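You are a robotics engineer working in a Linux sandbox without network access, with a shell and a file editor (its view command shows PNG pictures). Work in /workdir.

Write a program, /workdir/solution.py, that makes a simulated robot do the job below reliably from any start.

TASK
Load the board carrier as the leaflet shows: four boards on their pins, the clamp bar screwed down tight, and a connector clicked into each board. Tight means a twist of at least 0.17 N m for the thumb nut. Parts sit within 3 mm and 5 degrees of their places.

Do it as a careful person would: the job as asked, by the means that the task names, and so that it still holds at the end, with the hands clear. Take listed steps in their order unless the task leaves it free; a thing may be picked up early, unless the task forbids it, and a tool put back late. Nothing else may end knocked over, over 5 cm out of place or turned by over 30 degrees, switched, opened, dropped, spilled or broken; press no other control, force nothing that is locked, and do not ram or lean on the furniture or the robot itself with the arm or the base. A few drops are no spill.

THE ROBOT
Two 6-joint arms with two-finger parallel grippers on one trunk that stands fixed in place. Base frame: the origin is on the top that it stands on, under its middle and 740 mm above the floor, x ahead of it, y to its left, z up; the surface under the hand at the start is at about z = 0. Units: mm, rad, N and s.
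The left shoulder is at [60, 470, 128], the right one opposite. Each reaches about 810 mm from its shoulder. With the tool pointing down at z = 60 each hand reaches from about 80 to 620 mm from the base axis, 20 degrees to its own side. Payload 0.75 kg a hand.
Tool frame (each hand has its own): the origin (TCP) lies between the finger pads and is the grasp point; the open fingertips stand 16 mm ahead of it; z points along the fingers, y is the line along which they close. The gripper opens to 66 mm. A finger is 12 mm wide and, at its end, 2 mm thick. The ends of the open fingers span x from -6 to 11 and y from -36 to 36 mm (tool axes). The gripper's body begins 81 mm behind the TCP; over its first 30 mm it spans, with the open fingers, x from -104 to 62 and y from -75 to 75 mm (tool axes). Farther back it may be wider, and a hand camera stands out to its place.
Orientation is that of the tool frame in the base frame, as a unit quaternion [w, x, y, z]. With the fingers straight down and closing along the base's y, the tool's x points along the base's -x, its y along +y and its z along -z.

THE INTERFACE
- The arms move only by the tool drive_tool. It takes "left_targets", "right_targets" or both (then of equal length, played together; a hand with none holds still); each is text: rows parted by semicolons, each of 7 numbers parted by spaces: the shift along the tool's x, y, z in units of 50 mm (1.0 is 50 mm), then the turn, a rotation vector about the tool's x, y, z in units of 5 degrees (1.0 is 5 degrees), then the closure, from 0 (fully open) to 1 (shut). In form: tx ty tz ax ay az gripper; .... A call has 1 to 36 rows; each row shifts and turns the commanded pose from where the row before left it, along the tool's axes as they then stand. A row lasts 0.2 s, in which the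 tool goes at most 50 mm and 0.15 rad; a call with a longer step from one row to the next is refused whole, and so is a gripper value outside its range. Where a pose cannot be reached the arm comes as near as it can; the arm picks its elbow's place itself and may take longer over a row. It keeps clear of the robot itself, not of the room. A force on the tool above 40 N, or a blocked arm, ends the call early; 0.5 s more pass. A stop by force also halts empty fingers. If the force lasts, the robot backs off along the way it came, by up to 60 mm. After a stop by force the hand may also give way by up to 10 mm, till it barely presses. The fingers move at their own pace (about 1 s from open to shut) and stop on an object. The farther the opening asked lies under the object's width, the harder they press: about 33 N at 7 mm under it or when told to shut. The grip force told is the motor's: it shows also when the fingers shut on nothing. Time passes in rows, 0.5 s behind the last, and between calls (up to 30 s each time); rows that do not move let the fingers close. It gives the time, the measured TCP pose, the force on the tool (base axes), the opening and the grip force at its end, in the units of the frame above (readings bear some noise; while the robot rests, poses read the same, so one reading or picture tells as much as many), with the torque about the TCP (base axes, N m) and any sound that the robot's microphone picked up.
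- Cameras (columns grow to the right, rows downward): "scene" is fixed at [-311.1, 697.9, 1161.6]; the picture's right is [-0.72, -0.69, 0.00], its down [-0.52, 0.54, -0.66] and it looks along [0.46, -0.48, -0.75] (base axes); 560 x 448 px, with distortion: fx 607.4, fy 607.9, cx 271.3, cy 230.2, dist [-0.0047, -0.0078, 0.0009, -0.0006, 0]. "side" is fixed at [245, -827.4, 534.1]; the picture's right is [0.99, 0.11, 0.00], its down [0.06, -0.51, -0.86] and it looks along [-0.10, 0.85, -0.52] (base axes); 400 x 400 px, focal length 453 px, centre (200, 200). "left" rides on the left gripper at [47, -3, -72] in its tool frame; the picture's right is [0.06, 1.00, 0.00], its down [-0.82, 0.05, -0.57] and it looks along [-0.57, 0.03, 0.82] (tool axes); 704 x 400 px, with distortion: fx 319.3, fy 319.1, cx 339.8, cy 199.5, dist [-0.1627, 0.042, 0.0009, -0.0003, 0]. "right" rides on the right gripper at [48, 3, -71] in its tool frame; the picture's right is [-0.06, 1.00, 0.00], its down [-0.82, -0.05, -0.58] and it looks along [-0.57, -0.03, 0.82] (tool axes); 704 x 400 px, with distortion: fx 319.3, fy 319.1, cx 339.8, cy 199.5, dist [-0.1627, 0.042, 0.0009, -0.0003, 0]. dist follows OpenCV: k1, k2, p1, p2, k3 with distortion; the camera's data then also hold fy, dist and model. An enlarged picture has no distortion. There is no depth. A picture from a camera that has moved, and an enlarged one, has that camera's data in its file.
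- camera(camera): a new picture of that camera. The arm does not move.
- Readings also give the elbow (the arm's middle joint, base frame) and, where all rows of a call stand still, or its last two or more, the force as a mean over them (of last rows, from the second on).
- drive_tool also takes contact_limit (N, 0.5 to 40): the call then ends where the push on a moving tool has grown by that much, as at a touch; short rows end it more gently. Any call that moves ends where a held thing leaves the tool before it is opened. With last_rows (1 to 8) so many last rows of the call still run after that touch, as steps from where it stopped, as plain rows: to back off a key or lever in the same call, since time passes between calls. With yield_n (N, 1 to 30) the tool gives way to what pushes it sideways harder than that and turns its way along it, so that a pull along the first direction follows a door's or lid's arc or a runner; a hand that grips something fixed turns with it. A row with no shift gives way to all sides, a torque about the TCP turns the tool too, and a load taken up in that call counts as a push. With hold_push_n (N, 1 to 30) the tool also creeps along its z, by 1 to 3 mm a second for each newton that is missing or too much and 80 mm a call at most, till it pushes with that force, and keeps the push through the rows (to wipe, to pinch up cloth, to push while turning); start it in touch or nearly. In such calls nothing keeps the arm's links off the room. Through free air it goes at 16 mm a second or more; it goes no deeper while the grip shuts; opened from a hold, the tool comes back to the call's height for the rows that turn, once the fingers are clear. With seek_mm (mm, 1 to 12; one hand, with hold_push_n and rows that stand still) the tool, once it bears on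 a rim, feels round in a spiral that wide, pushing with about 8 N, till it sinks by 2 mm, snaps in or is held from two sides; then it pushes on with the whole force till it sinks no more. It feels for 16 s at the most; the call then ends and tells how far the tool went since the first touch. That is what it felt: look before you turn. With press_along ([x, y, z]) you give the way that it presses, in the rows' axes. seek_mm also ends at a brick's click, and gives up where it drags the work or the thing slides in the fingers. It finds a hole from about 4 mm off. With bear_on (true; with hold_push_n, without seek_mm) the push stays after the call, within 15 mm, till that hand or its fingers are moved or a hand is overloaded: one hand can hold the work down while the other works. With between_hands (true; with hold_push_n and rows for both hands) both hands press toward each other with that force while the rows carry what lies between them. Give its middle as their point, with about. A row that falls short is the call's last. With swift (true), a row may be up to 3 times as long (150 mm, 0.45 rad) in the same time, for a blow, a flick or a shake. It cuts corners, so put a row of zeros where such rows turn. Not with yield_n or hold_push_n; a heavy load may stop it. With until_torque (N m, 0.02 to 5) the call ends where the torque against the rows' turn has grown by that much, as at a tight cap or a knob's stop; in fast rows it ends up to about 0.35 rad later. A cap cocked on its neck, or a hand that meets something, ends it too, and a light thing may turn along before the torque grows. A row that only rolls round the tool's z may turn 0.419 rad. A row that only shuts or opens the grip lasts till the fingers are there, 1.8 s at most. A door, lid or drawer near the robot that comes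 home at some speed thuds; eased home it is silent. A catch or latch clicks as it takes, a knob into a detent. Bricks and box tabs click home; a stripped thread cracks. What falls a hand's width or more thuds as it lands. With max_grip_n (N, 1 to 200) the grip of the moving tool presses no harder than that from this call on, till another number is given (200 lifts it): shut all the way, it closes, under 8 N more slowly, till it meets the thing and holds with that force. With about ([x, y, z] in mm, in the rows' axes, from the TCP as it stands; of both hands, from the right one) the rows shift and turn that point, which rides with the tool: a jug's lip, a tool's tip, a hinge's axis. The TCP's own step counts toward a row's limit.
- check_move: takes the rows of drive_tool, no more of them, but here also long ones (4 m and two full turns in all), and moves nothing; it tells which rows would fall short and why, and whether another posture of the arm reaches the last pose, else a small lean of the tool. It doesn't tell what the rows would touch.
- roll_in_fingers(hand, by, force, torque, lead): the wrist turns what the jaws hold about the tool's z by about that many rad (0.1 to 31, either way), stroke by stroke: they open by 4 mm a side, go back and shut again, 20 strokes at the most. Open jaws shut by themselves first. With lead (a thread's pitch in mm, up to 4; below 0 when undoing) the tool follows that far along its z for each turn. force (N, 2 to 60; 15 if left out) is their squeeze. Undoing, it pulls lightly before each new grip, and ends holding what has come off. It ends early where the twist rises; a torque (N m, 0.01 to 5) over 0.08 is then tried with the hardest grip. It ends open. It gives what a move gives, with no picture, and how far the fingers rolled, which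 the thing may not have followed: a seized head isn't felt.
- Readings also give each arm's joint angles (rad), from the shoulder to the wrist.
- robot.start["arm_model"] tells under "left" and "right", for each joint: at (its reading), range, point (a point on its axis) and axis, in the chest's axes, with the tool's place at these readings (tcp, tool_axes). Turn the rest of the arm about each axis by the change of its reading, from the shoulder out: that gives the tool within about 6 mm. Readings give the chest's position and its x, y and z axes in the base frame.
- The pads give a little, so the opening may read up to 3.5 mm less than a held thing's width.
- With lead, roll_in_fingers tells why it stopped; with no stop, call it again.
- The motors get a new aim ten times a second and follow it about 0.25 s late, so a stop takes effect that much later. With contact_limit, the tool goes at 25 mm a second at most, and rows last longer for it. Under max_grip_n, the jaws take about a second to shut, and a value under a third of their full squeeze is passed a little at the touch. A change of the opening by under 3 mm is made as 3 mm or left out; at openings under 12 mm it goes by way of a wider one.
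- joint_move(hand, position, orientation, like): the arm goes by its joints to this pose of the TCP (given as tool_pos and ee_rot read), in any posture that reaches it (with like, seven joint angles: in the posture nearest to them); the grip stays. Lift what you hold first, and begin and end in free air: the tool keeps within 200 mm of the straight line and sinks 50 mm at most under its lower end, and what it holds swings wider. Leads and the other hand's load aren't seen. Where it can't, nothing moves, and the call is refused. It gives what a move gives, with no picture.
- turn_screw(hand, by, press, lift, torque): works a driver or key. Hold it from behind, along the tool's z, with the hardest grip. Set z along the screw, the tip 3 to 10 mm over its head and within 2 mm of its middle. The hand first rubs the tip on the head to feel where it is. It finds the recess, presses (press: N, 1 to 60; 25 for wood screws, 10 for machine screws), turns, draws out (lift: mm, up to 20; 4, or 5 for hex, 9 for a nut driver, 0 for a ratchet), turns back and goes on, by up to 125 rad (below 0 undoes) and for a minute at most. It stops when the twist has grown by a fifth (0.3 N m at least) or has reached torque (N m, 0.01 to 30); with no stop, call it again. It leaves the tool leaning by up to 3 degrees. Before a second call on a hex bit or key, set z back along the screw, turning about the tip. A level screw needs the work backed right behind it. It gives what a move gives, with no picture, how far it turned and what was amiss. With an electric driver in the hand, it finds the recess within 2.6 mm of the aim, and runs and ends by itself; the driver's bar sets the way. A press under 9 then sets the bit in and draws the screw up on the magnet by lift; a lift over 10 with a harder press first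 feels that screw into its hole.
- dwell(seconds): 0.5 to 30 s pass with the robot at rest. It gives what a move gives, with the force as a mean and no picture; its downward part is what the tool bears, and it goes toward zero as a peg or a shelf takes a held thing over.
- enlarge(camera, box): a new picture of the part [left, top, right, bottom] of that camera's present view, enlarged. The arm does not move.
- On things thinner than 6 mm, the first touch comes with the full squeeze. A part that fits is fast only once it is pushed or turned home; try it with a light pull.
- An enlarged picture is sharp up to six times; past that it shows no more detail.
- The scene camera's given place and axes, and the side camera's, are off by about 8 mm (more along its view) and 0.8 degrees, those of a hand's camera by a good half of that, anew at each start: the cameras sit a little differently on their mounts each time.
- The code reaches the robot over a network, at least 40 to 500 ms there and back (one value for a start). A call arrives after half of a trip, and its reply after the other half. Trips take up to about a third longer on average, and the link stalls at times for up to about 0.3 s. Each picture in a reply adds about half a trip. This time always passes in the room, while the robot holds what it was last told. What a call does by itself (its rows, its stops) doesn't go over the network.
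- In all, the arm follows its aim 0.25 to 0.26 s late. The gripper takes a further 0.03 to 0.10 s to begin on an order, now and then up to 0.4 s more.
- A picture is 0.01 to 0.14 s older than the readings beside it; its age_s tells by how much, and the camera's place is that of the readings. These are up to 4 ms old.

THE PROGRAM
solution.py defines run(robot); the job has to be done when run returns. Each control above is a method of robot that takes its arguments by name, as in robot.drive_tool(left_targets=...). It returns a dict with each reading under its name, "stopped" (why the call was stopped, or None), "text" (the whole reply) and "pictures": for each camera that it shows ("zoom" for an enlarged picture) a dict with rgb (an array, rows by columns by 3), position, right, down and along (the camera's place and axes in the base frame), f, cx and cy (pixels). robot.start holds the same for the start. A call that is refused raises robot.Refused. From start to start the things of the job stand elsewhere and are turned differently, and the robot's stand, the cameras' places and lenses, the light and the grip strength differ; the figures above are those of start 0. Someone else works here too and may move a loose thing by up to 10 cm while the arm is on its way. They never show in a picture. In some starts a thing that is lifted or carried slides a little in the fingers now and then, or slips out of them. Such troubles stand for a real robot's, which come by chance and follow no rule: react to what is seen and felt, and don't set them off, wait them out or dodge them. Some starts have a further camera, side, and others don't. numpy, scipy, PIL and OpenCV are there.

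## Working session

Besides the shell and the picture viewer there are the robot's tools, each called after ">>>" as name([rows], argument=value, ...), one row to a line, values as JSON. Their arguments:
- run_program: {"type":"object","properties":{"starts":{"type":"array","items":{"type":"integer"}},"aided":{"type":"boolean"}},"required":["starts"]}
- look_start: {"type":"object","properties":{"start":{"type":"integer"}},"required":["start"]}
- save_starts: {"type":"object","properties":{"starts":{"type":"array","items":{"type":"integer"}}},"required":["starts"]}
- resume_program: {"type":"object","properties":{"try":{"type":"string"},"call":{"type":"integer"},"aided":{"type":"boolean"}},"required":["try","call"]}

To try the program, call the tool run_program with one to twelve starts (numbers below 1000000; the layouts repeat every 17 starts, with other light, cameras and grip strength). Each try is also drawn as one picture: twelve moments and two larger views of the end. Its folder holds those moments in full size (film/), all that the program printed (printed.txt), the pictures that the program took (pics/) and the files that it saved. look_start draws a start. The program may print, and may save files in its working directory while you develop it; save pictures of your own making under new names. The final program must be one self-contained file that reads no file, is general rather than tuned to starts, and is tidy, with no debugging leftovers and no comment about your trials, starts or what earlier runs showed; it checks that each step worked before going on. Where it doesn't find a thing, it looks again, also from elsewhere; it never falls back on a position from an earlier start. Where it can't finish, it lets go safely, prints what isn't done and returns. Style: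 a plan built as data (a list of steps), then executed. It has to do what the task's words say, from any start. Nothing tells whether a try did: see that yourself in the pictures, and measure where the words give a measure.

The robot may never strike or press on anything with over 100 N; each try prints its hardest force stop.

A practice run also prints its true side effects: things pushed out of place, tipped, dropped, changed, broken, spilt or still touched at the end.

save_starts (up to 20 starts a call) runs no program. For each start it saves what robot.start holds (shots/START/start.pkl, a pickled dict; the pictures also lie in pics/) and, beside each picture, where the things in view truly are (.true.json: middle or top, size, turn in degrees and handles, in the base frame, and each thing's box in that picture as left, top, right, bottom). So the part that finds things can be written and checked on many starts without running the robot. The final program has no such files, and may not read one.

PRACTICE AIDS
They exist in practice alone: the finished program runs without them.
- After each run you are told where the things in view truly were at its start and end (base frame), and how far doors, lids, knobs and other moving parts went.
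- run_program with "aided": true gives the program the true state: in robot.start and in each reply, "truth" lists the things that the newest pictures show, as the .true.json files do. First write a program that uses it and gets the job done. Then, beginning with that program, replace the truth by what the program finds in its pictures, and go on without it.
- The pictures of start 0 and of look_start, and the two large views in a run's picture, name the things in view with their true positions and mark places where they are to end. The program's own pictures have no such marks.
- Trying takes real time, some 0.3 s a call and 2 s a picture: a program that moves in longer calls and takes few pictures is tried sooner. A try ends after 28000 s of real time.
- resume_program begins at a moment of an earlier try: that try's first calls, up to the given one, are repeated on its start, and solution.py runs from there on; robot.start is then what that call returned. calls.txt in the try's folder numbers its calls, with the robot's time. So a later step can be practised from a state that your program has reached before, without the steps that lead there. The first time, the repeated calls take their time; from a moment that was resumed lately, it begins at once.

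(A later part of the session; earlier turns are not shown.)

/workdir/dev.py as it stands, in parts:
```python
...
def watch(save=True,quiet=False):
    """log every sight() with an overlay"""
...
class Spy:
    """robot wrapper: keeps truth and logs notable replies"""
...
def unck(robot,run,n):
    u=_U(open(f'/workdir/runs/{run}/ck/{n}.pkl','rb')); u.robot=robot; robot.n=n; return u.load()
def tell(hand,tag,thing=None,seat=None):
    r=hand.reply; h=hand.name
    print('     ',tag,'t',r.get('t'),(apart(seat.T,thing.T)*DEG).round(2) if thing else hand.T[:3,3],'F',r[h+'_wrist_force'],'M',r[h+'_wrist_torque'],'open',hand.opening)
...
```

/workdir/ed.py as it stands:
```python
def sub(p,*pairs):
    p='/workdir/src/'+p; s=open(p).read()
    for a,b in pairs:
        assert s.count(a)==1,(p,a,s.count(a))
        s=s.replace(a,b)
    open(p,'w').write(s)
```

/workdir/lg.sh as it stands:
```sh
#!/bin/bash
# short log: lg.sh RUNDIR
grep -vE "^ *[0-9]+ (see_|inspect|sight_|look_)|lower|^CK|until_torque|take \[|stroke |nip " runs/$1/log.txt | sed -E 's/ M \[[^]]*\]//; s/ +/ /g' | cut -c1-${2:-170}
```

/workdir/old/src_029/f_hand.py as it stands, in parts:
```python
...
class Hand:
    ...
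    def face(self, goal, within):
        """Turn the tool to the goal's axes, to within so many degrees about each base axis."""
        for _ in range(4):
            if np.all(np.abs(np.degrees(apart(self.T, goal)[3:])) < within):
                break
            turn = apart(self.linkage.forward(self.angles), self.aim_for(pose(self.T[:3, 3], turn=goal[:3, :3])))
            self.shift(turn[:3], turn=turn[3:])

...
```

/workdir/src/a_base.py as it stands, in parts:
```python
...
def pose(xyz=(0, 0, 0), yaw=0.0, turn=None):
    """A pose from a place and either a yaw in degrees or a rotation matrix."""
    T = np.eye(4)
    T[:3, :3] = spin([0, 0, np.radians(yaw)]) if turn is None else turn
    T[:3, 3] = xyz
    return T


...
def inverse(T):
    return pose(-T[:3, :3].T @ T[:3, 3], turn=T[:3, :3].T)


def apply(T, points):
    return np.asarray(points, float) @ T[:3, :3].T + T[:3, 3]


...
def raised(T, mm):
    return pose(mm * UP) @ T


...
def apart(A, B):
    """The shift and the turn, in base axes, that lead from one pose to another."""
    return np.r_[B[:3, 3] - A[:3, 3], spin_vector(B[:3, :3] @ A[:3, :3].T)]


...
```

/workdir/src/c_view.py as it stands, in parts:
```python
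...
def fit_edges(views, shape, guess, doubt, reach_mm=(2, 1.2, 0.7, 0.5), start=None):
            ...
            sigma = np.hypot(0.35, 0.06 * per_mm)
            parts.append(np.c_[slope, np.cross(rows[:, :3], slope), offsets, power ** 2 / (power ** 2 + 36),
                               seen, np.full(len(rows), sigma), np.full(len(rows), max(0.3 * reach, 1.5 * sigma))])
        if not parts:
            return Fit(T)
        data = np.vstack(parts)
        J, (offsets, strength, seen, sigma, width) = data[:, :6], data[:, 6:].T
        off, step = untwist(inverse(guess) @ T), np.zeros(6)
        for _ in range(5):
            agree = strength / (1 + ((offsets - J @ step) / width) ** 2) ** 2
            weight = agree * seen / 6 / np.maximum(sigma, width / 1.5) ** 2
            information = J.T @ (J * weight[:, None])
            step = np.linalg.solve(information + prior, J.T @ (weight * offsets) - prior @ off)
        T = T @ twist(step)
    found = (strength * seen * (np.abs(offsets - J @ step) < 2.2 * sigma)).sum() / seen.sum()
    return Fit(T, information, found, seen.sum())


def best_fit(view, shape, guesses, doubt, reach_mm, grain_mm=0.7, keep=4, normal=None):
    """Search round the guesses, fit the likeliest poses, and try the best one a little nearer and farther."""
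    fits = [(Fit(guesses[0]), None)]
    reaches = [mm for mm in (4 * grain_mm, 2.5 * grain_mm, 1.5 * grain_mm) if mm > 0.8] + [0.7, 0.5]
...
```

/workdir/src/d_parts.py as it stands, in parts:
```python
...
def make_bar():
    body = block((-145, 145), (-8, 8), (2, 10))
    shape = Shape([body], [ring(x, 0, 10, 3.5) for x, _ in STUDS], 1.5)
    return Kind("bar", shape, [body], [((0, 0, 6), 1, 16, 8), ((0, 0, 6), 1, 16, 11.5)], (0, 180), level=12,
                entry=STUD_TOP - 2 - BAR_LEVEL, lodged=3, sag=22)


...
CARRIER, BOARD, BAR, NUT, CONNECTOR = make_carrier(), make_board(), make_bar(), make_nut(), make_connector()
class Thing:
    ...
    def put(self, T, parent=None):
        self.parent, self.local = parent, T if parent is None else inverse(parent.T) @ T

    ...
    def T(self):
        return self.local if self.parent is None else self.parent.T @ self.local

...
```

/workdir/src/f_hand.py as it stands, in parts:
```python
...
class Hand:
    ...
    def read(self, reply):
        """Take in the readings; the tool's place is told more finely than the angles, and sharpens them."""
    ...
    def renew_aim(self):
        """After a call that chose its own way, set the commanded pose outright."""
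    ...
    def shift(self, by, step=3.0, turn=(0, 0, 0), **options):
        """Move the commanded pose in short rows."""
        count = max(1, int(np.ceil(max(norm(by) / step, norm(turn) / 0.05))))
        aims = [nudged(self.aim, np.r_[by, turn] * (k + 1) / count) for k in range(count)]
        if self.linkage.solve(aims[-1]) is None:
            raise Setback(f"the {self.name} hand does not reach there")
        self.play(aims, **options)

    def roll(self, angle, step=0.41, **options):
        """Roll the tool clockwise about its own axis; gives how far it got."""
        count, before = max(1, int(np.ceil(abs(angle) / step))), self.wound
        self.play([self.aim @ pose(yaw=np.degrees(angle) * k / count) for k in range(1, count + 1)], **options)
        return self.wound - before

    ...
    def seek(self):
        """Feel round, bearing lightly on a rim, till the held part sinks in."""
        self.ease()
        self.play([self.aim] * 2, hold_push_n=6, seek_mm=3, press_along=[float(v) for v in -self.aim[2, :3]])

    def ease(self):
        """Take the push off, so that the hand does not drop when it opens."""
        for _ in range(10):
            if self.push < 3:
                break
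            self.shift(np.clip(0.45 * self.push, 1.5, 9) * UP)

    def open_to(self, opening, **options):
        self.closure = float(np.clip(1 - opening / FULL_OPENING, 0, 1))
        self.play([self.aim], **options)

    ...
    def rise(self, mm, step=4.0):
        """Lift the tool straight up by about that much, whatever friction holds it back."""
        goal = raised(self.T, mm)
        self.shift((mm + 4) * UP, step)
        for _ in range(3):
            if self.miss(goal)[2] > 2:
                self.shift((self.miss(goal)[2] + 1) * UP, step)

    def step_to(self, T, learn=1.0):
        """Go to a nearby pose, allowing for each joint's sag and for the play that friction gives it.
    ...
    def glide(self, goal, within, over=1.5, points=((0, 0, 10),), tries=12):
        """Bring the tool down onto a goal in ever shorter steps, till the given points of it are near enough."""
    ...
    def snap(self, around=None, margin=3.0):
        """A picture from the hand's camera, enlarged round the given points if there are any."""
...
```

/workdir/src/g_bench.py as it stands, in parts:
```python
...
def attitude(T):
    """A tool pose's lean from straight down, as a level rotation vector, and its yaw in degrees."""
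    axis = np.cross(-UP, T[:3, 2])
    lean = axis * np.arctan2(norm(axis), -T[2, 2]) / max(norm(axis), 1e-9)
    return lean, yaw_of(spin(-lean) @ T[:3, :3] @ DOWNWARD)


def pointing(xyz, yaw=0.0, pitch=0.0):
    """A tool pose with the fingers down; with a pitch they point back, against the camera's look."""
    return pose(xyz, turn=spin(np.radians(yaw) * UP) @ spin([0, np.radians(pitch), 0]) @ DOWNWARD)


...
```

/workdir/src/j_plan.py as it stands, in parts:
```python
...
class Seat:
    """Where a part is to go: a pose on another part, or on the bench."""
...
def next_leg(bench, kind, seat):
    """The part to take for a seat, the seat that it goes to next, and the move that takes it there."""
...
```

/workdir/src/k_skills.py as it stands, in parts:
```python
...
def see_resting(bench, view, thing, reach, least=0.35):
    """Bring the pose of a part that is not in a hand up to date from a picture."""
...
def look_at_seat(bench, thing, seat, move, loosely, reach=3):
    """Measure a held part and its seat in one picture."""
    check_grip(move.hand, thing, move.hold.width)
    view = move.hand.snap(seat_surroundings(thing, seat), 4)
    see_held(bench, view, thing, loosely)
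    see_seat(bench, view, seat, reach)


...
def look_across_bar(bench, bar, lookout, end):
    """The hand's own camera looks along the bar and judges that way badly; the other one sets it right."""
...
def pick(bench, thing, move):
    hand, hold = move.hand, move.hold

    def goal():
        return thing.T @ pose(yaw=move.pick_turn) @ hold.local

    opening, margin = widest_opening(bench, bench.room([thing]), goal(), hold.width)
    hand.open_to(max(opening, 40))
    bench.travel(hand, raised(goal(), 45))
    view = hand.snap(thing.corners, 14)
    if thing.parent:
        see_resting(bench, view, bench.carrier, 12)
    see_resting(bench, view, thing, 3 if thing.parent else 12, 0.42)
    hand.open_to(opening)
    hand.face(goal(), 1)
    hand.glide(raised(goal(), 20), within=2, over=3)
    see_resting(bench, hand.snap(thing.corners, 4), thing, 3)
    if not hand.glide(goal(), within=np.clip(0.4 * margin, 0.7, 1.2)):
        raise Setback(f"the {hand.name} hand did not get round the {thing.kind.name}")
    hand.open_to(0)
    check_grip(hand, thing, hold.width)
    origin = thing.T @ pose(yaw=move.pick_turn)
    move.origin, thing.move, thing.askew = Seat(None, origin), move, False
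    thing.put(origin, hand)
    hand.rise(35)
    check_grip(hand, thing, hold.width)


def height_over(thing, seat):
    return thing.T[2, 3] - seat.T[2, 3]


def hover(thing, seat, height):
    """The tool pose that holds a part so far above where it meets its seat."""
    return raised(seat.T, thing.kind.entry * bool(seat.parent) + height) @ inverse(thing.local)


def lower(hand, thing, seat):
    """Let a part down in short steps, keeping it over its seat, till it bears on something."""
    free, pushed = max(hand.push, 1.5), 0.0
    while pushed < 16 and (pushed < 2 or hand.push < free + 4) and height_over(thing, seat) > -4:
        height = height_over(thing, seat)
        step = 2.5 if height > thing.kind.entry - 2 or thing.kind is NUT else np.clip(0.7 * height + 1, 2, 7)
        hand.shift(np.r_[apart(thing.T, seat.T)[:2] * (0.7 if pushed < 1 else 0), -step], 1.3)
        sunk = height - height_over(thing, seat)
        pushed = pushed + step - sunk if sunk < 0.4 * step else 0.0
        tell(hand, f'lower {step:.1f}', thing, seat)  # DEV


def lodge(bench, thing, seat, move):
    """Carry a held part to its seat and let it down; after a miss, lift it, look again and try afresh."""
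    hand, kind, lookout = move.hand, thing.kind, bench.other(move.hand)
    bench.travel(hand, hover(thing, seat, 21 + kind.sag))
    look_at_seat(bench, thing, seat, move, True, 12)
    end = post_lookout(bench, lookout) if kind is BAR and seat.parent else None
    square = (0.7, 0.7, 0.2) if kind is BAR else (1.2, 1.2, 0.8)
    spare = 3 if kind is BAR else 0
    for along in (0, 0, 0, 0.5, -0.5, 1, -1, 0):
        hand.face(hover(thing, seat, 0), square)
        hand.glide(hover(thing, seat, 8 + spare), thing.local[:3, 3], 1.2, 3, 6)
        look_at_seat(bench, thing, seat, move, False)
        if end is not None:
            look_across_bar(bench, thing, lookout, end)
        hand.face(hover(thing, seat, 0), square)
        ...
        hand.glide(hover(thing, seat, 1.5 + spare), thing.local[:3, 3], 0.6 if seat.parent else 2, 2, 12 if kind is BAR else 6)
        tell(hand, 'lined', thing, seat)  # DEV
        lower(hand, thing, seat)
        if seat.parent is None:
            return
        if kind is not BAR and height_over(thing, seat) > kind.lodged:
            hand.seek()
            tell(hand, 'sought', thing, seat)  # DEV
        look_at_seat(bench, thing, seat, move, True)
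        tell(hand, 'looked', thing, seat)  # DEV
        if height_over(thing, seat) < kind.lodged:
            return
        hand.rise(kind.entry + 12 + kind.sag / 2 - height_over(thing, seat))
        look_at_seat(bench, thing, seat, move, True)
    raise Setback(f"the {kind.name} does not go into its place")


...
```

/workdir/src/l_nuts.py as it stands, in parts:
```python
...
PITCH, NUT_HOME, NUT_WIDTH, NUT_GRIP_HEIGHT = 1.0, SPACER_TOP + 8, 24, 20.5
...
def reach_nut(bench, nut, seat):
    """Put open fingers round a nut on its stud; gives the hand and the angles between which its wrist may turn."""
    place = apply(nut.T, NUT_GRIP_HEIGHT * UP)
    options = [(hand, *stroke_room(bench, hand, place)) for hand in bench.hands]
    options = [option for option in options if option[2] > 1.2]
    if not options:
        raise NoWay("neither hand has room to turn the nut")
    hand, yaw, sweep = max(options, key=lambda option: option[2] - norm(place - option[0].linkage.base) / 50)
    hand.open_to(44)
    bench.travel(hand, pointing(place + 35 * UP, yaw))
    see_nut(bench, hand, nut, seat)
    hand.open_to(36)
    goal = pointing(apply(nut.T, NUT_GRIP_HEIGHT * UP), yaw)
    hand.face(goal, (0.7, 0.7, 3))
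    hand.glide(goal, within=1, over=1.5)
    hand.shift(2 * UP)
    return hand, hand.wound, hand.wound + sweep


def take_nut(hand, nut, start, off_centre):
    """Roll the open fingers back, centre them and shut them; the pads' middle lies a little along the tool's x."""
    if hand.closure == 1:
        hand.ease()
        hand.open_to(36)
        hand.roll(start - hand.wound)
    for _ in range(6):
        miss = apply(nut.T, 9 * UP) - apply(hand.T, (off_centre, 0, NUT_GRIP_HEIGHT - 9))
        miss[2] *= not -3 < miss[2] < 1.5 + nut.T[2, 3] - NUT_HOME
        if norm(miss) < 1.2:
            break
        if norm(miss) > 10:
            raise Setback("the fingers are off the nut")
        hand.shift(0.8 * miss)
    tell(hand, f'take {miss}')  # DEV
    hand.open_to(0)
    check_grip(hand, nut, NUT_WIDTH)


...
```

```bash
cd /workdir; cat runs/032_start3[68]/log.txt | sed -E 's/ +/ /g'
```

```text
r (250, -330) True 2 [-0.8 -0.4 1. ] | True 3 [ 0.6 0. 0.6 0.1 -0. 0.1] | low [-0.2 -0.5 -2.6] [ 0. 0.1 -4.9] drift [ 2. 2. 1. 0. -2. 4.]
r (280, 40) True 3 [-0.8 -0.6 -1.1] | True 2 [-0. 0.1 -0.8 -0. 0.1 -0.3] | low [ 1.3 0.1 -1.7] [ 0.3 0.3 -4.5] drift [-0. -2. -3. -1. 0. 1.]
r (200, -150) True 2 [0.4 0.2 2.3] | True 3 [ 0.6 -0.1 0.2 0.1 -0.1 0. ] | low [-0. 0.4 -1.8] [-0.4 -0.6 -4.4] drift [-1. -1. 1. 1. 2. 2.]
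r (330, -100) True 2 [-1. -0.1 0.1] | True 3 [ 0.2 0.1 0.6 0.1 -0.1 -0.1] | low [ 0.2 0.2 -1.9] [ 0.7 0.5 -5.2] drift [-2. -1. 4. 2. -1. -0.]
r (450, -200) True 2 [-0.5 -1.1 -0.8] | True 5 [ 0.1 -0.4 -0.3 -0. 0.1 0. ] | low [ 0.1 -0.3 -1.3] [ 0.1 -0.2 -3.1] drift [-0. -0. 5. 2. -3. 0.]
r (150, -300) True 2 [-1.5 0.1 1.3] | True 3 [ 0.2 -0.1 -0.2 -0.1 0. 0.1] | low [ 0.4 -0.1 -1.8] [ 0.2 -0.1 -4.2] drift [-4. -1. 3. 1. -0. -3.]
r (300, 0) True 1 [1.3 0.2 2.7] | True 7 [ 0.5 0.4 -0.1 0.2 0. -0. ] | low [ 0.3 -0.5 -1. ] [ 0.8 0.1 -1.3] drift [-0. -4. 1. 0. 1. -1.]
l (330, 100) True 2 [ 0.3 -0.5 0.9] | True 6 [ 0.4 0.5 -0.7 0. 0.1 0. ] | low [ 0.8 0.2 -1.8] [ 1.2 -0.1 -2.5] drift [ 0. -4. 0. 2. -3. -0.]
l (300, 330) True 2 [ 0.4 -0. 1.7] | True 4 [-0.3 -0. -0.3 -0.1 0.1 0.1] | low [-0.6 -0. -4.2] [ 0.4 -0.6 -5.8] drift [ 2. -2. 2. -1. 0. 0.]
l (220, 0) True 2 [ 0.3 0.9 -0.5] | True 4 [ 0. 0.1 -1.2 0. -0. -0. ] | low [ 0.2 0.1 -2.3] [-0.5 2. -6.8] drift [ 1. -7. 6. -1. -2. 1.]
l (250, -40) True 2 [ 0.7 -0. 1.8] | True 5 [ 0.3 -0.4 -0.9 -0. -0. 0.1] | low [-0.7 0.8 -4.9] [ 0.2 0.3 -5.7] drift [ 2. -8. 2. -0. -1. -0.]
l (180, 120) True 2 [-0.8 -0.3 1.9] | True 3 [-0.5 -0.1 0.5 -0.2 0. -0. ] | low [-0.7 0.3 -2.4] [-0.6 -0. -4.9] drift [ 2. -4. 4. -1. -1. 3.]
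r (250, -330) True 2 [-0.1 0.4 1.8] | True 4 [-0. -0.1 -0.1 -0.1 -0. -0.1] | low [-0.3 -0.1 -3.6] [ 0. 0.4 -5.7] drift [-1. -2. 5. 0. -2. -0.]
r (280, 40) True 1 [ 0.7 -1. 0.9] | True 6 [ 0.7 -0.1 1.2 -0. -0.1 -0. ] | low [ 0.4 0.3 -3.6] [ 0.4 0.6 -4.3] drift [-0. -1. -5. 1. -0. 3.]
r (200, -150) True 2 [0.7 0.8 1.1] | True 3 [ 0.2 0.5 0.7 -0. -0.1 0.1] | low [-0.4 1. -2.6] [-0.8 -0.1 -6.3] drift [ 1. 2. -1. 1. 2. 3.]
r (330, -100) True 1 [-0.8 -0.3 3. ] | True 3 [-0.1 -0.3 0.2 0.1 0. 0.2] | low [-0.2 -0.6 -2.7] [-0.5 -0.7 -6.1] drift [ 1. 2. -1. -1. 2. 4.]
r (450, -200) True 1 [ 0.7 -0.7 2.3] | True 3 [-0.6 0.3 0.1 0.1 0.1 -0.1] | low [-0.2 -0.4 -2.4] [-0.6 -0.7 -6.2] drift [ 1. -1. 1. -2. -0. 2.]
r (150, -300) True 3 [ 0.8 -0.6 0.7] | True 2 [ 0.4 -0. 1.4 0.2 -0. 0.1] | low [ 0.6 -0. -1.8] [ 0.8 0. -4.4] drift [ 9. 6. -2. -4. -1. 10.]
r (300, 0) True 6 [-0.7 0.3 -0.3] | True 4 [ 0.5 -0.2 0.1 0.1 -0.1 -0.1] | low [ 0.7 1.1 -0.5] [ 0.6 0.9 -3.1] drift [ 2. 6. -10. -5. 2. 6.]
l (330, 100) True 2 [0.5 0.7 1.5] | True 3 [ 0.1 0.6 -0.8 0.1 -0.1 -0.1] | low [ 0.6 -0.1 -2.3] [ 0.2 -0. -4.4] drift [ 0. -2. 1. 2. -2. 1.]
l (300, 330) True 2 [-0.3 0.5 1.6] | True 2 [-0. 0.2 1.2 0. 0.1 0.1] | low [ 0.6 -0.3 -3. ] [ 0.5 -0.1 -5.1] drift [ 0. -0. 1. 1. -3. 0.]
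l (220, 0) True 3 [ 0.8 0.1 -0.8] | True 2 [ 0.4 0.3 1. -0. 0.1 0.1] | low [ 0.5 -0.2 -1.5] [ 0.7 -0.4 -3.9] drift [ 2. -2. -0. 1. -2. 0.]
l (250, -40) True 2 [-0.8 -0.7 2.6] | True 3 [-0.1 -0.1 -0.3 -0. 0. -0. ] | low [-0. -0.1 -4.5] [-0.1 0.4 -7.7] drift [ 1. -3. 2. 1. -3. -0.]
l (180, 120) True 2 [ 0.8 -0.6 2. ] | True 3 [ 0.3 -0.2 0.5 0. -0. -0.1] | low [-0.1 0.9 -4.8] [-0.1 0.8 -5.9] drift [ 2. -0. 2. 1. 1. 1.]
```

```bash
cd /workdir; python - <<'EOF'
from ed import sub
sub('k_skills.py',('''    hand.face(goal(), 1)
    hand.glide(raised(goal(), 20), within=2, over=3)
''','''    hand.glide(raised(goal(), 20), 2, 3)
'''),('hand.glide(goal(), within=np.clip(0.4 * margin, 0.7, 1.2))','hand.glide(goal(), np.clip(0.4 * margin, 0.8, 1.2), 1.2)'),
('''    free, pushed = max(hand.push, 1.5), 0.0
    while''','''    hand.step_to(raised(seat.T, height_over(thing, seat) - 2) @ inverse(thing.local), 0)
    pushed = 0.0
    while'''),('hand.push < free + 4','hand.push < 6.5'),('(0.7 if pushed < 1 else 0)','(0.4 if pushed < 1 else 0)'),
('''def lodge(''','''def sway(hand, bar, seat):
    """With one end of the bar on its stud, swing the other one to and fro till it drops as well."""
    side, start = seat.T[:3, 1], bar.T
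    for way, mm in ((1, 1.2), (-1, 1.2), (1, 2.8), (-1, 2.8)):
        for _ in range(9):
            gone = apart(start, bar.T)[:3]
            if gone[2] < -3:
                return
            if way * gone @ side > mm:
                break
            hand.shift(2.5 * way * side, 0.8)
            tell(hand, f'sway {way}', bar, seat)  # DEV


def feel_in(hand, thing, seat):
    """Let a part down and, where it stands on a rim, feel for the way in; the bar may have to find each stud."""
    lower(hand, thing, seat)
    for _ in range(0 if seat.parent is None else 4 if thing.kind is BAR else 1):
        height = height_over(thing, seat)
        tell(hand, 'stands', thing, seat)  # DEV
        if height < thing.kind.lodged:
            return
        if thing.kind is BAR and height < 0.75 * thing.kind.entry:
            sway(hand, thing, seat)
        else:
            hand.seek()
        tell(hand, 'sought', thing, seat)  # DEV
        if thing.kind is BAR and height_over(thing, seat) < height - 2:
            lower(hand, thing, seat)


def lodge('''))
s=open('src/k_skills.py').read()
i=s.index("    square = (0.7"); j=s.index("        look_at_seat(bench, thing, seat, move, True)\n        tell(hand, 'looked'")
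s=s[:i]+'''    for _ in range(5):
        hand.glide(hover(thing, seat, 10), 1.5, 3)
        look_at_seat(bench, thing, seat, move, False)
        if end is not None:
            look_across_bar(bench, thing, lookout, end)
        if kind is BAR and ERR: thing.local = thing.local @ ERR.pop(0)  # DEV
        hand.glide(hover(thing, seat, 4 if kind is BAR else 2.5), 0.9 if seat.parent else 3, 1.5,
                   apply(thing.local, kind.bulk.corners), 7)
        tell(hand, 'lined', thing, seat)  # DEV
        feel_in(hand, thing, seat)
        if seat.parent is None:
            return
'''+s[j:]
open('src/k_skills.py','w').write(s)
sub('l_nuts.py',('''    goal = pointing(apply(nut.T, NUT_GRIP_HEIGHT * UP), yaw)
    hand.face(goal, (0.7, 0.7, 3))
    hand.glide(goal, within=1, over=1.5)
    hand.shift(2 * UP)
''','''    hand.glide(pointing(apply(nut.T, NUT_GRIP_HEIGHT * UP), yaw), 1.2)
    hand.step_to(hand.T, 0)
'''),('''        hand.roll(start - hand.wound)
    for _ in range(6):
        miss = apply(nut.T, 9 * UP) - apply(hand.T, (off_centre, 0, NUT_GRIP_HEIGHT - 9))
''','''        hand.roll(start - hand.wound)
        hand.renew_aim()
    upright = pointing((0, 0, 0), attitude(hand.T)[1])[:3, :3]
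    for _ in range(6):
        miss = apply(nut.T, 9 * UP) - apply(hand.T, (off_centre, 0, NUT_GRIP_HEIGHT - 9))
'''),('''        hand.shift(0.8 * miss)
''','''        hand.step_to(pose(hand.T[:3, 3] + miss, turn=upright))
'''))
open('dev.py','a').write('ERR=[]\n')
EOF
cat > x_bar.py <<'EOF'
from dev import *
import dev
def go(robot,name,n,errs):
    sys.stdout=open('log.txt','w',buffering=1); watch(); robot=Spy(robot); b,plan=unck(robot,name,n)
    for h in b.hands: h.drift=np.zeros(6)
    seat=plan[0][3]; th,stop,m=next_leg(b,BAR,seat); pick(b,th,m); target=Seat(stop.parent,stop.local@pose(yaw=m.seat_turn))
    for x,y,yaw in errs:
        print('== err',x,y,yaw); dev.ERR[:]=[pose((x,y,0),yaw)]
        lodge(b,th,target,m); print('   TRUTH',[(t['centre'],t['yaw'],t['foot_top_z']) for t in robot.truth if t['name'] in('clamp bar','board carrier')])
        m.hand.ease(); m.hand.renew_aim(); m.hand.step_to(m.hand.T,0)
        for k in range(8): m.hand.step_to(raised(target.T,4*k+4)@inverse(th.local),0.3)
        tell(m.hand,'lifted',th,target)
EOF
cat > solution.py <<'EOF'
import sys; sys.path.insert(0,'/workdir'); import x_bar
def run(robot): x_bar.go(robot,'029_start36',243,[(0,0,0),(0,2.5,0),(0,1.4,0.6),(2.3,0,0),(0,-1.4,0.6),(-1.5,-1.5,0),(0,0,1),(0,0,0)])
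EOF
```

```text
(no output)
```

>>> resume_program(try="029_start36", call=243, aided=true)

```text
start 36: the program crashed; ended at 748 s after 236 calls; force stops 0; side effects: carrier bar is still touched; picture: runs/033_start36/film.png
truly, at the start (base frame, mm): board carrier middle [323.0, -3.0, 31.0], turned -88.0 degrees; sensor board middle [317.0, 314.0, 17.0], turned -80.0 degrees; sensor board middle [327.0, 240.0, 17.0], turned -85.0 degrees; sensor board middle [400.0, 325.0, 17.0], turned -83.0 degrees; sensor board middle [410.0, 252.0, 17.0], turned -79.0 degrees; clamp bar middle [420.0, -20.0, 17.0], turned -90.0 degrees; sensor connector middle [409.0, -214.0, 19.0], turned 149.0 degrees; sensor connector middle [137.0, -61.0, 19.0], turned 16.0 degrees; sensor connector middle [358.0, -291.0, 19.0], turned -84.0 degrees; sensor connector middle [188.0, -106.0, 19.0], turned 136.0 degrees; thumb nut middle [478.0, -299.0, 7.0], turned 3.0 degrees; thumb nut middle [481.0, -62.0, 7.0], turned -142.0 degrees; board rest middle [364.0, 283.0, 6.0], turned -82.0 degrees; carrier leaflet middle [616.0, 74.0, 133.0], turned -91.0 degrees; bar rest middle [420.0, -20.0, 6.0], turned -90.0 degrees; red scrap tray middle [315.0, 460.0, 15.0], turned -90.0 degrees
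truly, at the end (base frame, mm): board carrier middle [322.0, -5.0, 31.0], turned -88.0 degrees; sensor board middle [322.0, 25.0, 37.0], turned -89.0 degrees; sensor board middle [325.0, -95.0, 37.0], turned -88.0 degrees; sensor board middle [320.0, 85.0, 37.0], turned -89.0 degrees; sensor board middle [323.0, -35.0, 37.0], turned -89.0 degrees; clamp bar middle [333.0, -3.0, 74.0], turned -89.0 degrees; sensor connector middle [409.0, -214.0, 19.0], turned 149.0 degrees; sensor connector middle [137.0, -61.0, 19.0], turned 16.0 degrees; sensor connector middle [358.0, -291.0, 19.0], turned -84.0 degrees; sensor connector middle [188.0, -106.0, 19.0], turned 136.0 degrees; thumb nut middle [478.0, -299.0, 7.0], turned 3.0 degrees; thumb nut middle [481.0, -62.0, 7.0], turned -142.0 degrees; bar rest middle [420.0, -20.0, 6.0], turned -90.0 degrees; board rest middle [364.0, 283.0, 6.0], turned -82.0 degrees; carrier leaflet middle [616.0, 74.0, 133.0], turned -91.0 degrees; red scrap tray middle [315.0, 460.0, 15.0], turned -90.0 degrees
Traceback (most recent call last):
  File "solution.py", line 2, in run
    def run(robot): x_bar.go(robot,'029_start36',243,[(0,0,0),(0,2.5,0),(0,1.4,0.6),(2.3,0,0),(0,-1.4,0.6),(-1.5,-1.5,0),(0,0,1),(0,0,0)])
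                    ~~~~~~~~^^^^^^^^^^^^^^^^^^^^^^^^^^^^^^^^^^^^^^^^^^^^^^^^^^^^^^^^^^^^^^^^^^^^^^^^^^^^^^^^^^^^^^^^^^^^^^^^^^^^^^^^^^^^^^
  File "/workdir/x_bar.py", line 9, in go
    lodge(b,th,target,m); print('   TRUTH',[(t['centre'],t['yaw'],t['foot_top_z']) for t in robot.truth if t['name'] in('clamp bar','board carrier')])
    ~~~~~^^^^^^^^^^^^^^^
  File "/workdir/src/k_skills.py", line 187, in lodge
    look_at_seat(bench, thing, seat, move, False)
    ~~~~~~~~~~~~^^^^^^^^^^^^^^^^^^^^^^^^^^^^^^^^^
  File "/workdir/src/k_skills.py", line 65, in look_at_seat
    see_held(bench, view, thing, loosely)
    ~~~~~~~~^^^^^^^^^^^^^^^^^^^^^^^^^^^^^
  File "/workdir/src/k_skills.py", line 31, in see_held
    thing.local = inverse(view.tool) @ seen(fit, thing)
                                       ~~~~^^^^^^^^^^^^
  File "/workdir/src/k_skills.py", line 7, in seen
    raise Setback(f"the {thing.kind.name} is not seen where it should be")
dev.Setback: the bar is not seen where it should be
```

```bash
cd /workdir; ./lg.sh 033_start36 150 | head -130
```

```text
== err 0 0 0
 lookout shift 1.02
 lined t 496.4 [-1.22 -0.1 20.72 -0.04 0.14 0.14] F [4.3, 6.8, -0.4] open 15.1
 stands t 507.0 [ 0.42 0.08 0.01 0.49 -0.43 -0.33] F [-0.2, -0.9, 9.1] open 15.1
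 looked t 507.0 [ 0.28 -0.92 0.66 -0.15 -1.1 -0.16] F [-0.2, -0.9, 9.1] open 15.1
 TRUTH [([323.0, -3.0, 31.0], -88.0, [0.0, 63.0]), ([336.0, -3.0, 47.0], -88.0, [43.0, 52.0])]
 lifted t 519.0 [ 0.27 0.6 32.78 0.08 0.02 0.07] F [1.5, 1.7, -4.4] open 15.1
== err 0 2.5 0
 lookout shift 0.91
 lined t 536.9 [ 0.26 0.26 21.67 0.04 0.03 -0.19] F [-1.1, -1.8, -0.5] open 15.1
 stands t 540.6 [ 0.84 0.28 18.09 0.22 -0.33 0.11] F [1.5, 1.5, 8.5] open 15.1
 [313] drive_tool {'hold_push_n': 6, 'seek_mm': 3} stopped=stopped in row 2 (right hand): it sank and bears again, or is held from two sides; the comm
 sought t 556.6 [-3.12 -0.63 -1.02 -0.91 -0.27 -0.31] F [2.4, 2.7, 6.1] open 15.1
 stands t 559.5 [-2. 0.4 -0.69 0.05 0.01 -0.35] F [-2.8, -4.0, 9.6] open 15.1
 looked t 559.5 [ 0.43 0.73 4.72 -2.16 1.58 -0.15] F [-2.8, -4.0, 9.6] open 15.1
 lookout shift 1.35
 lined t 572.1 [-0.09 0.25 23.34 0.08 0.02 0.04] F [2.2, 2.2, 0.2] open 15.1
 stands t 582.5 [ 0.59 0.35 1.11 0.25 -0.37 -0.41] F [-2.1, -2.1, 12.7] open 15.1
 looked t 582.5 [ 0.35 -0.58 0.91 -0.14 -0.96 -0.25] F [-2.1, -2.1, 12.7] open 15.1
 TRUTH [([323.0, -3.0, 31.0], -88.0, [0.0, 63.0]), ([336.0, -2.0, 47.0], -88.0, [42.0, 52.0])]
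 lifted t 593.1 [-0.06 0.31 30.56 -0.22 0.02 0.11] F [0.1, 1.7, -3.8] open 15.1
== err 0 1.4 0.6
 lookout shift 2.11
 lined t 611.8 [ 0.49 0.47 21.91 0.1 -0.1 -0.07] F [2.9, 3.6, -2.3] open 15.1
 stands t 621.2 [ 0.43 0.49 9.54 1.35 -0.72 -0.23] F [-2.0, -5.8, 18.2] open 15.1
 sway 1 t 622.5 [ 0.45 0.5 9.58 1.49 -0.83 -0.26] F [-1.7, -4.4, 17.5] open 15.1
 sway 1 t 623.9 [ 0.49 0.45 9.51 1.73 -1.01 -0.32] F [0.1, -1.1, 15.9] open 15.1
 sway 1 t 625.3 [ 0.55 0.51 9.52 1.98 -1.19 -0.37] F [2.3, 1.0, 15.7] open 15.1
 sway 1 t 626.7 [ 0.52 0.49 9.5 2.16 -1.32 -0.4 ] F [3.7, 1.7, 16.0] open 15.1
 sway 1 t 628.0 [ 0.45 0.39 9.43 2.26 -1.65 -0.4 ] F [5.8, 4.6, 14.3] open 15.1
 sway 1 t 629.4 [-0.32 0.14 9.52 2.33 -1.64 -0.65] F [6.9, 4.9, 13.8] open 15.1
 sway 1 t 630.8 [-1.92 -0.64 6.93 2.22 -1.78 -0.25] F [8.4, 7.4, 7.1] open 15.1
 sway -1 t 632.2 [-1.94 -0.6 6.73 2.19 -1.85 -0.19] F [4.8, 4.6, 5.8] open 15.1
 sway -1 t 633.6 [-1.99 -0.56 4.92 1.98 -1.7 -0.17] F [3.0, 1.4, 4.9] open 15.1
 sought t 633.6 [-1.99 -0.56 4.92 1.98 -1.7 -0.17] F [3.0, 1.4, 4.9] open 15.1
 stands t 639.0 [-0.6 0.83 0.74 0.02 0.38 0.13] F [-3.0, -5.6, 9.8] open 15.1
 looked t 639.0 [ 0.27 -0.35 0.88 -0.18 0.86 -0.27] F [-3.0, -5.6, 9.8] open 15.1
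 TRUTH [([323.0, -3.0, 31.0], -88.0, [0.0, 63.0]), ([336.0, -2.0, 47.0], -88.0, [42.0, 52.0])]
 lifted t 649.2 [-0.17 0.17 30.96 -0.07 0.13 0.06] F [0.9, 0.7, -4.7] open 15.1
== err 2.3 0 0
 lookout shift 2.38
 lined t 667.0 [ 0.79 -0.05 23.86 0.02 -0.29 0.03] F [1.0, 1.7, 0.5] open 15.1
 stands t 670.7 [ 1.03 0.33 20.18 0.19 -0.31 -0.1 ] F [0.5, 0.0, 7.7] open 15.1
 [414] drive_tool {'hold_push_n': 6, 'seek_mm': 3} stopped=stopped in row 2 (right hand): it sank and bears again, or is held from two sides; the comm
 sought t 676.0 [-0.79 1.85 1.41 -0.92 0.29 -0.21] F [-1.7, -2.8, -1.5] open 15.1
 stands t 686.8 [ 0.57 2.54 1.53 2.48 -1.32 -0.09] F [-0.2, 1.6, 10.8] open 15.1
 looked t 686.8 [ 0.28 1.85 0.49 0.05 -1.27 -0.21] F [-0.2, 1.6, 10.8] open 15.1
 TRUTH [([323.0, -3.0, 31.0], -88.0, [0.0, 63.0]), ([336.0, -3.0, 48.0], -88.0, [42.0, 53.0])]
 lifted t 697.3 [-3.66 2.46 29.9 0.21 0.24 -0.23] F [3.3, 8.0, -7.2] open 15.3
== err 0 -1.4 0.6
 lookout shift -0.37
 lined t 719.4 [-0.92 0.5 24.31 -0.09 0.17 -0.37] F [-0.9, 1.3, -0.9] open 15.1
 stands t 729.9 [ 0.83 -0.02 2.97 0.75 -0.52 -0. ] F [-1.3, -0.9, 13.5] open 15.1
 looked t 729.9 [-0.37 0.64 4.17 -1.87 -1.66 0.06] F [-1.3, -0.9, 13.5] open 15.1
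```

```bash
cd /workdir; python - <<'EOF'
from ed import sub
sub('d_parts.py',('lodged=3, sag=22','lodged=5.5, sag=22'))
sub('k_skills.py',('''    for _ in range(0 if seat.parent is None else 4 if thing.kind is BAR else 1):''','''    for attempt in range(0 if seat.parent is None else 5 if thing.kind is BAR else 1):'''),
('''        if thing.kind is BAR and height < 0.75 * thing.kind.entry:
''','''        if attempt % 2 and height < 0.75 * thing.kind.entry:
'''),
('''        if seat.parent is None:
            return
        look_at_seat(bench, thing, seat, move, True)
        tell(hand, 'looked', thing, seat)  # DEV
        if height_over(thing, seat) < kind.lodged:
''','''        if seat.parent and kind is not BAR:
            look_at_seat(bench, thing, seat, move, True)
            tell(hand, 'looked', thing, seat)  # DEV
        if seat.parent is None or height_over(thing, seat) < kind.lodged:
'''))
s=open('x_bar.py').read()
s=s.replace("m.hand.ease(); m.hand.renew_aim()","m.hand.ease(); m.hand.open_to(30); m.hand.rise(38); th.put(target.T,b.carrier); see_resting(b,m.hand.snap(th.corners,6),b.carrier,4); m.hand.glide(th.T@m.hold.local,0.8); m.hand.open_to(0); th.put(th.T,m.hand)")
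open('x_bar.py','w').write(s)
EOF
cat > solution.py <<'EOF'
import sys; sys.path.insert(0,'/workdir'); import x_bar
def run(robot): x_bar.go(robot,'029_start36',243,[(0,1.5,0.65),(0,-1.5,0.65),(0,1.5,-0.65),(0,-1.8,-0.8),(-2,-1.5,0),(0,0,1.1),(3.5,0,0),(0,2,0.9)])
EOF
```

```text
(no output)
```

>>> resume_program(try="029_start36", call=243, aided=true)

```text
start 36: the program ran to its end; ended at 1008 s after 415 calls; force stops 0; side effects: carrier bar is still touched; picture: runs/034_start36/film.png
truly, at the start (base frame, mm): board carrier middle [323.0, -3.0, 31.0], turned -88.0 degrees; sensor board middle [317.0, 314.0, 17.0], turned -80.0 degrees; sensor board middle [327.0, 240.0, 17.0], turned -85.0 degrees; sensor board middle [400.0, 325.0, 17.0], turned -83.0 degrees; sensor board middle [410.0, 252.0, 17.0], turned -79.0 degrees; clamp bar middle [420.0, -20.0, 17.0], turned -90.0 degrees; sensor connector middle [409.0, -214.0, 19.0], turned 149.0 degrees; sensor connector middle [137.0, -61.0, 19.0], turned 16.0 degrees; sensor connector middle [358.0, -291.0, 19.0], turned -84.0 degrees; sensor connector middle [188.0, -106.0, 19.0], turned 136.0 degrees; thumb nut middle [478.0, -299.0, 7.0], turned 3.0 degrees; thumb nut middle [481.0, -62.0, 7.0], turned -142.0 degrees; board rest middle [364.0, 283.0, 6.0], turned -82.0 degrees; carrier leaflet middle [616.0, 74.0, 133.0], turned -91.0 degrees; bar rest middle [420.0, -20.0, 6.0], turned -90.0 degrees; red scrap tray middle [315.0, 460.0, 15.0], turned -90.0 degrees
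truly, at the end (base frame, mm): board carrier middle [323.0, -3.0, 31.0], turned -88.0 degrees; sensor board middle [322.0, 27.0, 37.0], turned -88.0 degrees; sensor board middle [326.0, -93.0, 37.0], turned -88.0 degrees; sensor board middle [321.0, 86.0, 37.0], turned -88.0 degrees; sensor board middle [325.0, -33.0, 37.0], turned -88.0 degrees; clamp bar middle [336.0, -3.0, 78.0], turned -88.0 degrees; sensor connector middle [409.0, -214.0, 19.0], turned 149.0 degrees; sensor connector middle [137.0, -61.0, 19.0], turned 16.0 degrees; sensor connector middle [358.0, -291.0, 19.0], turned -84.0 degrees; sensor connector middle [188.0, -106.0, 19.0], turned 136.0 degrees; thumb nut middle [478.0, -299.0, 7.0], turned 3.0 degrees; thumb nut middle [481.0, -62.0, 7.0], turned -142.0 degrees; bar rest middle [420.0, -20.0, 6.0], turned -90.0 degrees; board rest middle [364.0, 283.0, 6.0], turned -82.0 degrees; carrier leaflet middle [616.0, 74.0, 133.0], turned -91.0 degrees; red scrap tray middle [315.0, 460.0, 15.0], turned -90.0 degrees
```

```bash
cd /workdir; ./lg.sh 034_start36 110 | grep -vE "lookout|seek_mm" | sed -E 's/ open .*//' | head -130
```

```text
== err 0 1.5 0.65
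 lined t 495.6 [-0.5 0.12 21.79 0.11 -0.06 -0.03] F [1.3, 2.5, 0.6]
 stands t 503.8 [ 0.8 0.91 9.46 0.87 -0.5 -0.31] F [-3.6, -7.9, 18.9]
 sought t 515.3 [-2.5 -0.26 0.35 -2.57 -0.24 0.47] F [-1.8, -1.9, -0.9]
 stands t 521.9 [-1.04 1.73 1.29 0.9 -0.92 0.27] F [-2.6, -3.4, 7.4]
 TRUTH [([323.0, -3.0, 31.0], -88.0, [0.0, 63.0]), ([336.0, -2.0, 48.0], -88.0, [42.0, 55.0])]
 lifted t 542.4 [-0.18 -1.05 30.07 -0.22 0.03 -0.19] F [0.2, 1.6, -4.3]
== err 0 -1.5 0.65
 lined t 559.7 [ 0.43 0.2 21.88 0.08 -0.31 0.03] F [0.1, -1.0, -1.8]
 stands t 571.9 [ 1.05 1. 0.96 1.17 -0.5 -0.11] F [-0.5, -2.6, 13.8]
 TRUTH [([323.0, -3.0, 31.0], -88.0, [0.0, 63.0]), ([335.0, -2.0, 47.0], -89.0, [43.0, 52.0])]
 lifted t 594.2 [-0.85 -0.78 31.11 -0.12 0.12 0.2 ] F [1.1, 1.3, -3.6]
== err 0 1.5 -0.65
 lined t 612.9 [ 0.54 -0.64 21.36 -0.18 0.06 -0.04] F [3.6, 5.5, -1.8]
 stands t 621.5 [ 0.26 1.99 9.58 1.12 -0.87 -0.17] F [1.3, 0.8, 9.4]
 sought t 628.5 [-2.58 1.17 0.23 1.21 -0.49 -0.91] F [0.9, 0.0, 1.3]
 stands t 636.4 [-0.48 2.31 0.3 1.23 -0.57 -0.7 ] F [-5.8, -9.0, 16.9]
 TRUTH [([323.0, -3.0, 31.0], -88.0, [0.0, 63.0]), ([336.0, -2.0, 47.0], -88.0, [43.0, 52.0])]
 lifted t 660.3 [-1.1 -0.91 29.78 -0.28 0.24 0.14] F [-0.3, -1.0, -4.4]
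== err 0 -1.8 -0.8
 lined t 682.0 [-0.04 -0.28 21.58 0.11 -0.08 -0.19] F [0.8, 2.0, -0.4]
 stands t 686.9 [ 2.18 2.95 18.52 0.9 -0.34 0.17] F [2.1, 1.3, 10.5]
 sought t 695.6 [ 0.26 2.77 10.19 0.64 -0.14 -0.43] F [-3.1, -3.8, -0.6]
 stands t 701.9 [ 0.59 3.06 8.24 1.61 -0.8 -0.27] F [-2.2, -3.8, 10.6]
 sway 1 t 703.3 [ 0.64 3.09 8.31 1.89 -1.04 -0.23] F [1.5, 0.1, 10.9]
 sway 1 t 704.6 [ 0.61 3.06 8.24 2.18 -1.26 -0.3 ] F [2.0, 1.9, 10.3]
 sway 1 t 706.0 [ 0.63 3.08 8.24 2.26 -1.32 -0.32] F [2.9, 3.3, 10.9]
 sway 1 t 707.4 [ 0.63 2.96 8.26 2.38 -1.41 -0.35] F [3.4, 3.2, 8.7]
 sway 1 t 708.8 [-0.41 2.04 8.27 2.48 -1.64 -0.29] F [6.0, 6.0, 8.0]
 sway 1 t 710.1 [-1.88 1.54 8.14 2.58 -1.85 -0.03] F [7.6, 7.4, 7.7]
 sway -1 t 711.5 [-2.06 1.55 8.13 2.57 -1.86 0.1 ] F [3.6, 2.7, 3.7]
 sway -1 t 712.9 [-2.88 1.49 8.02 2.46 -1.8 0.34] F [-0.2, -0.4, 2.3]
 sway -1 t 714.3 [-3.02 1.55 8.03 2.27 -1.64 0.34] F [-2.0, -3.8, 4.0]
 sway -1 t 715.6 [-2.93 1.75 7.99 2.03 -1.39 0.37] F [-3.9, -7.5, 5.5]
 sway -1 t 717.0 [-2.6 2.27 8.26 2.03 -1.26 0.33] F [-5.0, -6.8, 5.9]
 sway -1 t 718.4 [-2.11 2.72 8.27 1.87 -0.99 0.35] F [-6.8, -9.4, 6.8]
 sway -1 t 719.8 [ 0.1 2.7 8.2 1.77 -0.72 -0.25] F [-7.0, -10.4, 6.9]
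 sway -1 t 721.1 [ 0.53 2.78 8.2 1.72 -0.65 -0.28] F [-8.3, -11.0, 7.7]
 sway -1 t 722.5 [ 2.39 2.48 1.44 1.19 -0.24 -0.47] F [-7.0, -7.6, 0.8]
 sought t 722.5 [ 2.39 2.48 1.44 1.19 -0.24 -0.47] F [-7.0, -7.6, 0.8]
 stands t 729.1 [ 1.8 3.17 -0.55 1.34 -0.85 -0.47] F [3.5, 6.6, 7.3]
 TRUTH [([323.0, -3.0, 31.0], -88.0, [0.0, 63.0]), ([335.0, -2.0, 47.0], -88.0, [43.0, 52.0])]
 lifted t 752.5 [-0.45 -0.96 31.57 -0.38 0.04 0.05] F [1.9, 2.9, -3.6]
== err -2 -1.5 0
 lined t 770.5 [ 0.22 0.61 23.97 0.24 -0.13 0.13] F [1.5, 1.5, 1.1]
 stands t 774.2 [ 1.32 -0.33 19.17 0.18 -0.02 0.12] F [-0.8, -2.8, 9.9]
 sought t 794.5 [ 1.88 -1.82 0.62 -0.03 1.09 1.06] F [-8.2, -4.9, 5.6]
 stands t 800.7 [ 2.02 -0.37 0.56 0.75 -0.63 0.57] F [-5.1, -2.5, 10.1]
 TRUTH [([323.0, -3.0, 31.0], -88.0, [0.0, 63.0]), ([336.0, -2.0, 47.0], -88.0, [43.0, 52.0])]
 lifted t 823.0 [ 0.09 0.49 31.61 -0.04 0.11 0.21] F [0.8, 0.8, -4.4]
== err 0 0 1.1
 lined t 841.3 [-0.49 0.21 22.78 0.04 0.08 -0.06] F [-2.2, -3.4, -3.1]
 stands t 849.9 [ 0.91 0.68 9.65 1.07 -0.9 -0.18] F [-0.1, -1.8, 11.6]
 sought t 855.9 [-0.99 0.37 0.63 -1.43 -0.57 0.31] F [-2.3, -1.6, -2.4]
 stands t 863.9 [ 0.77 2.14 1.81 1.51 -0.9 0.31] F [-0.7, -1.9, 5.7]
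 TRUTH [([323.0, -3.0, 31.0], -88.0, [0.0, 63.0]), ([336.0, -2.0, 48.0], -88.0, [42.0, 55.0])]
 lifted t 884.1 [-1.53 -1.16 30.93 -0.24 0.4 -0.03] F [0.9, 1.5, -3.1]
== err 3.5 0 0
 lined t 901.7 [ 0.12 -0.01 23. -0.03 0.09 -0.17] F [-3.4, -4.9, -1.2]
 stands t 904.5 [ 0.54 -0.18 19.68 0.23 -0.22 0.06] F [1.9, 3.7, 8.2]
 sought t 911.8 [ 0.28 4.75 10.05 -0.97 -0.61 0.1 ] F [-2.9, -4.3, -0.8]
 stands t 924.6 [-1.13 3.77 1.53 3.57 -1.59 -0.14] F [3.5, 10.0, 7.0]
 TRUTH [([323.0, -3.0, 31.0], -88.0, [0.0, 63.0]), ([335.0, -4.0, 47.0], -88.0, [43.0, 52.0])]
 lifted t 946.4 [ 0.32 0.41 31.6 -0.06 0.02 0.16] F [0.1, 1.0, -3.9]
== err 0 2 0.9
 lined t 961.7 [ 0.08 0.57 22.55 0.07 0.06 -0.02] F [2.8, 5.0, -1.1]
 stands t 971.1 [ 0.4 0.9 9.56 1.03 -0.92 -0.24] F [-0.7, -1.6, 13.5]
 sought t 982.7 [-2.4 0.43 0.5 -0.17 -0.53 0.72] F [-1.6, -2.7, -1.7]
 stands t 987.1 [-1.42 2.06 1.62 0.56 -0.29 0.37] F [-3.9, -6.5, 7.5]
 TRUTH [([323.0, -3.0, 31.0], -88.0, [0.0, 63.0]), ([336.0, -2.0, 48.0], -88.0, [42.0, 55.0])]
 lifted t 1008.0 [ 0.16 -0.6 31.05 -0.14 -0.12 0.24] F [0.4, 2.1, -3.9]
```

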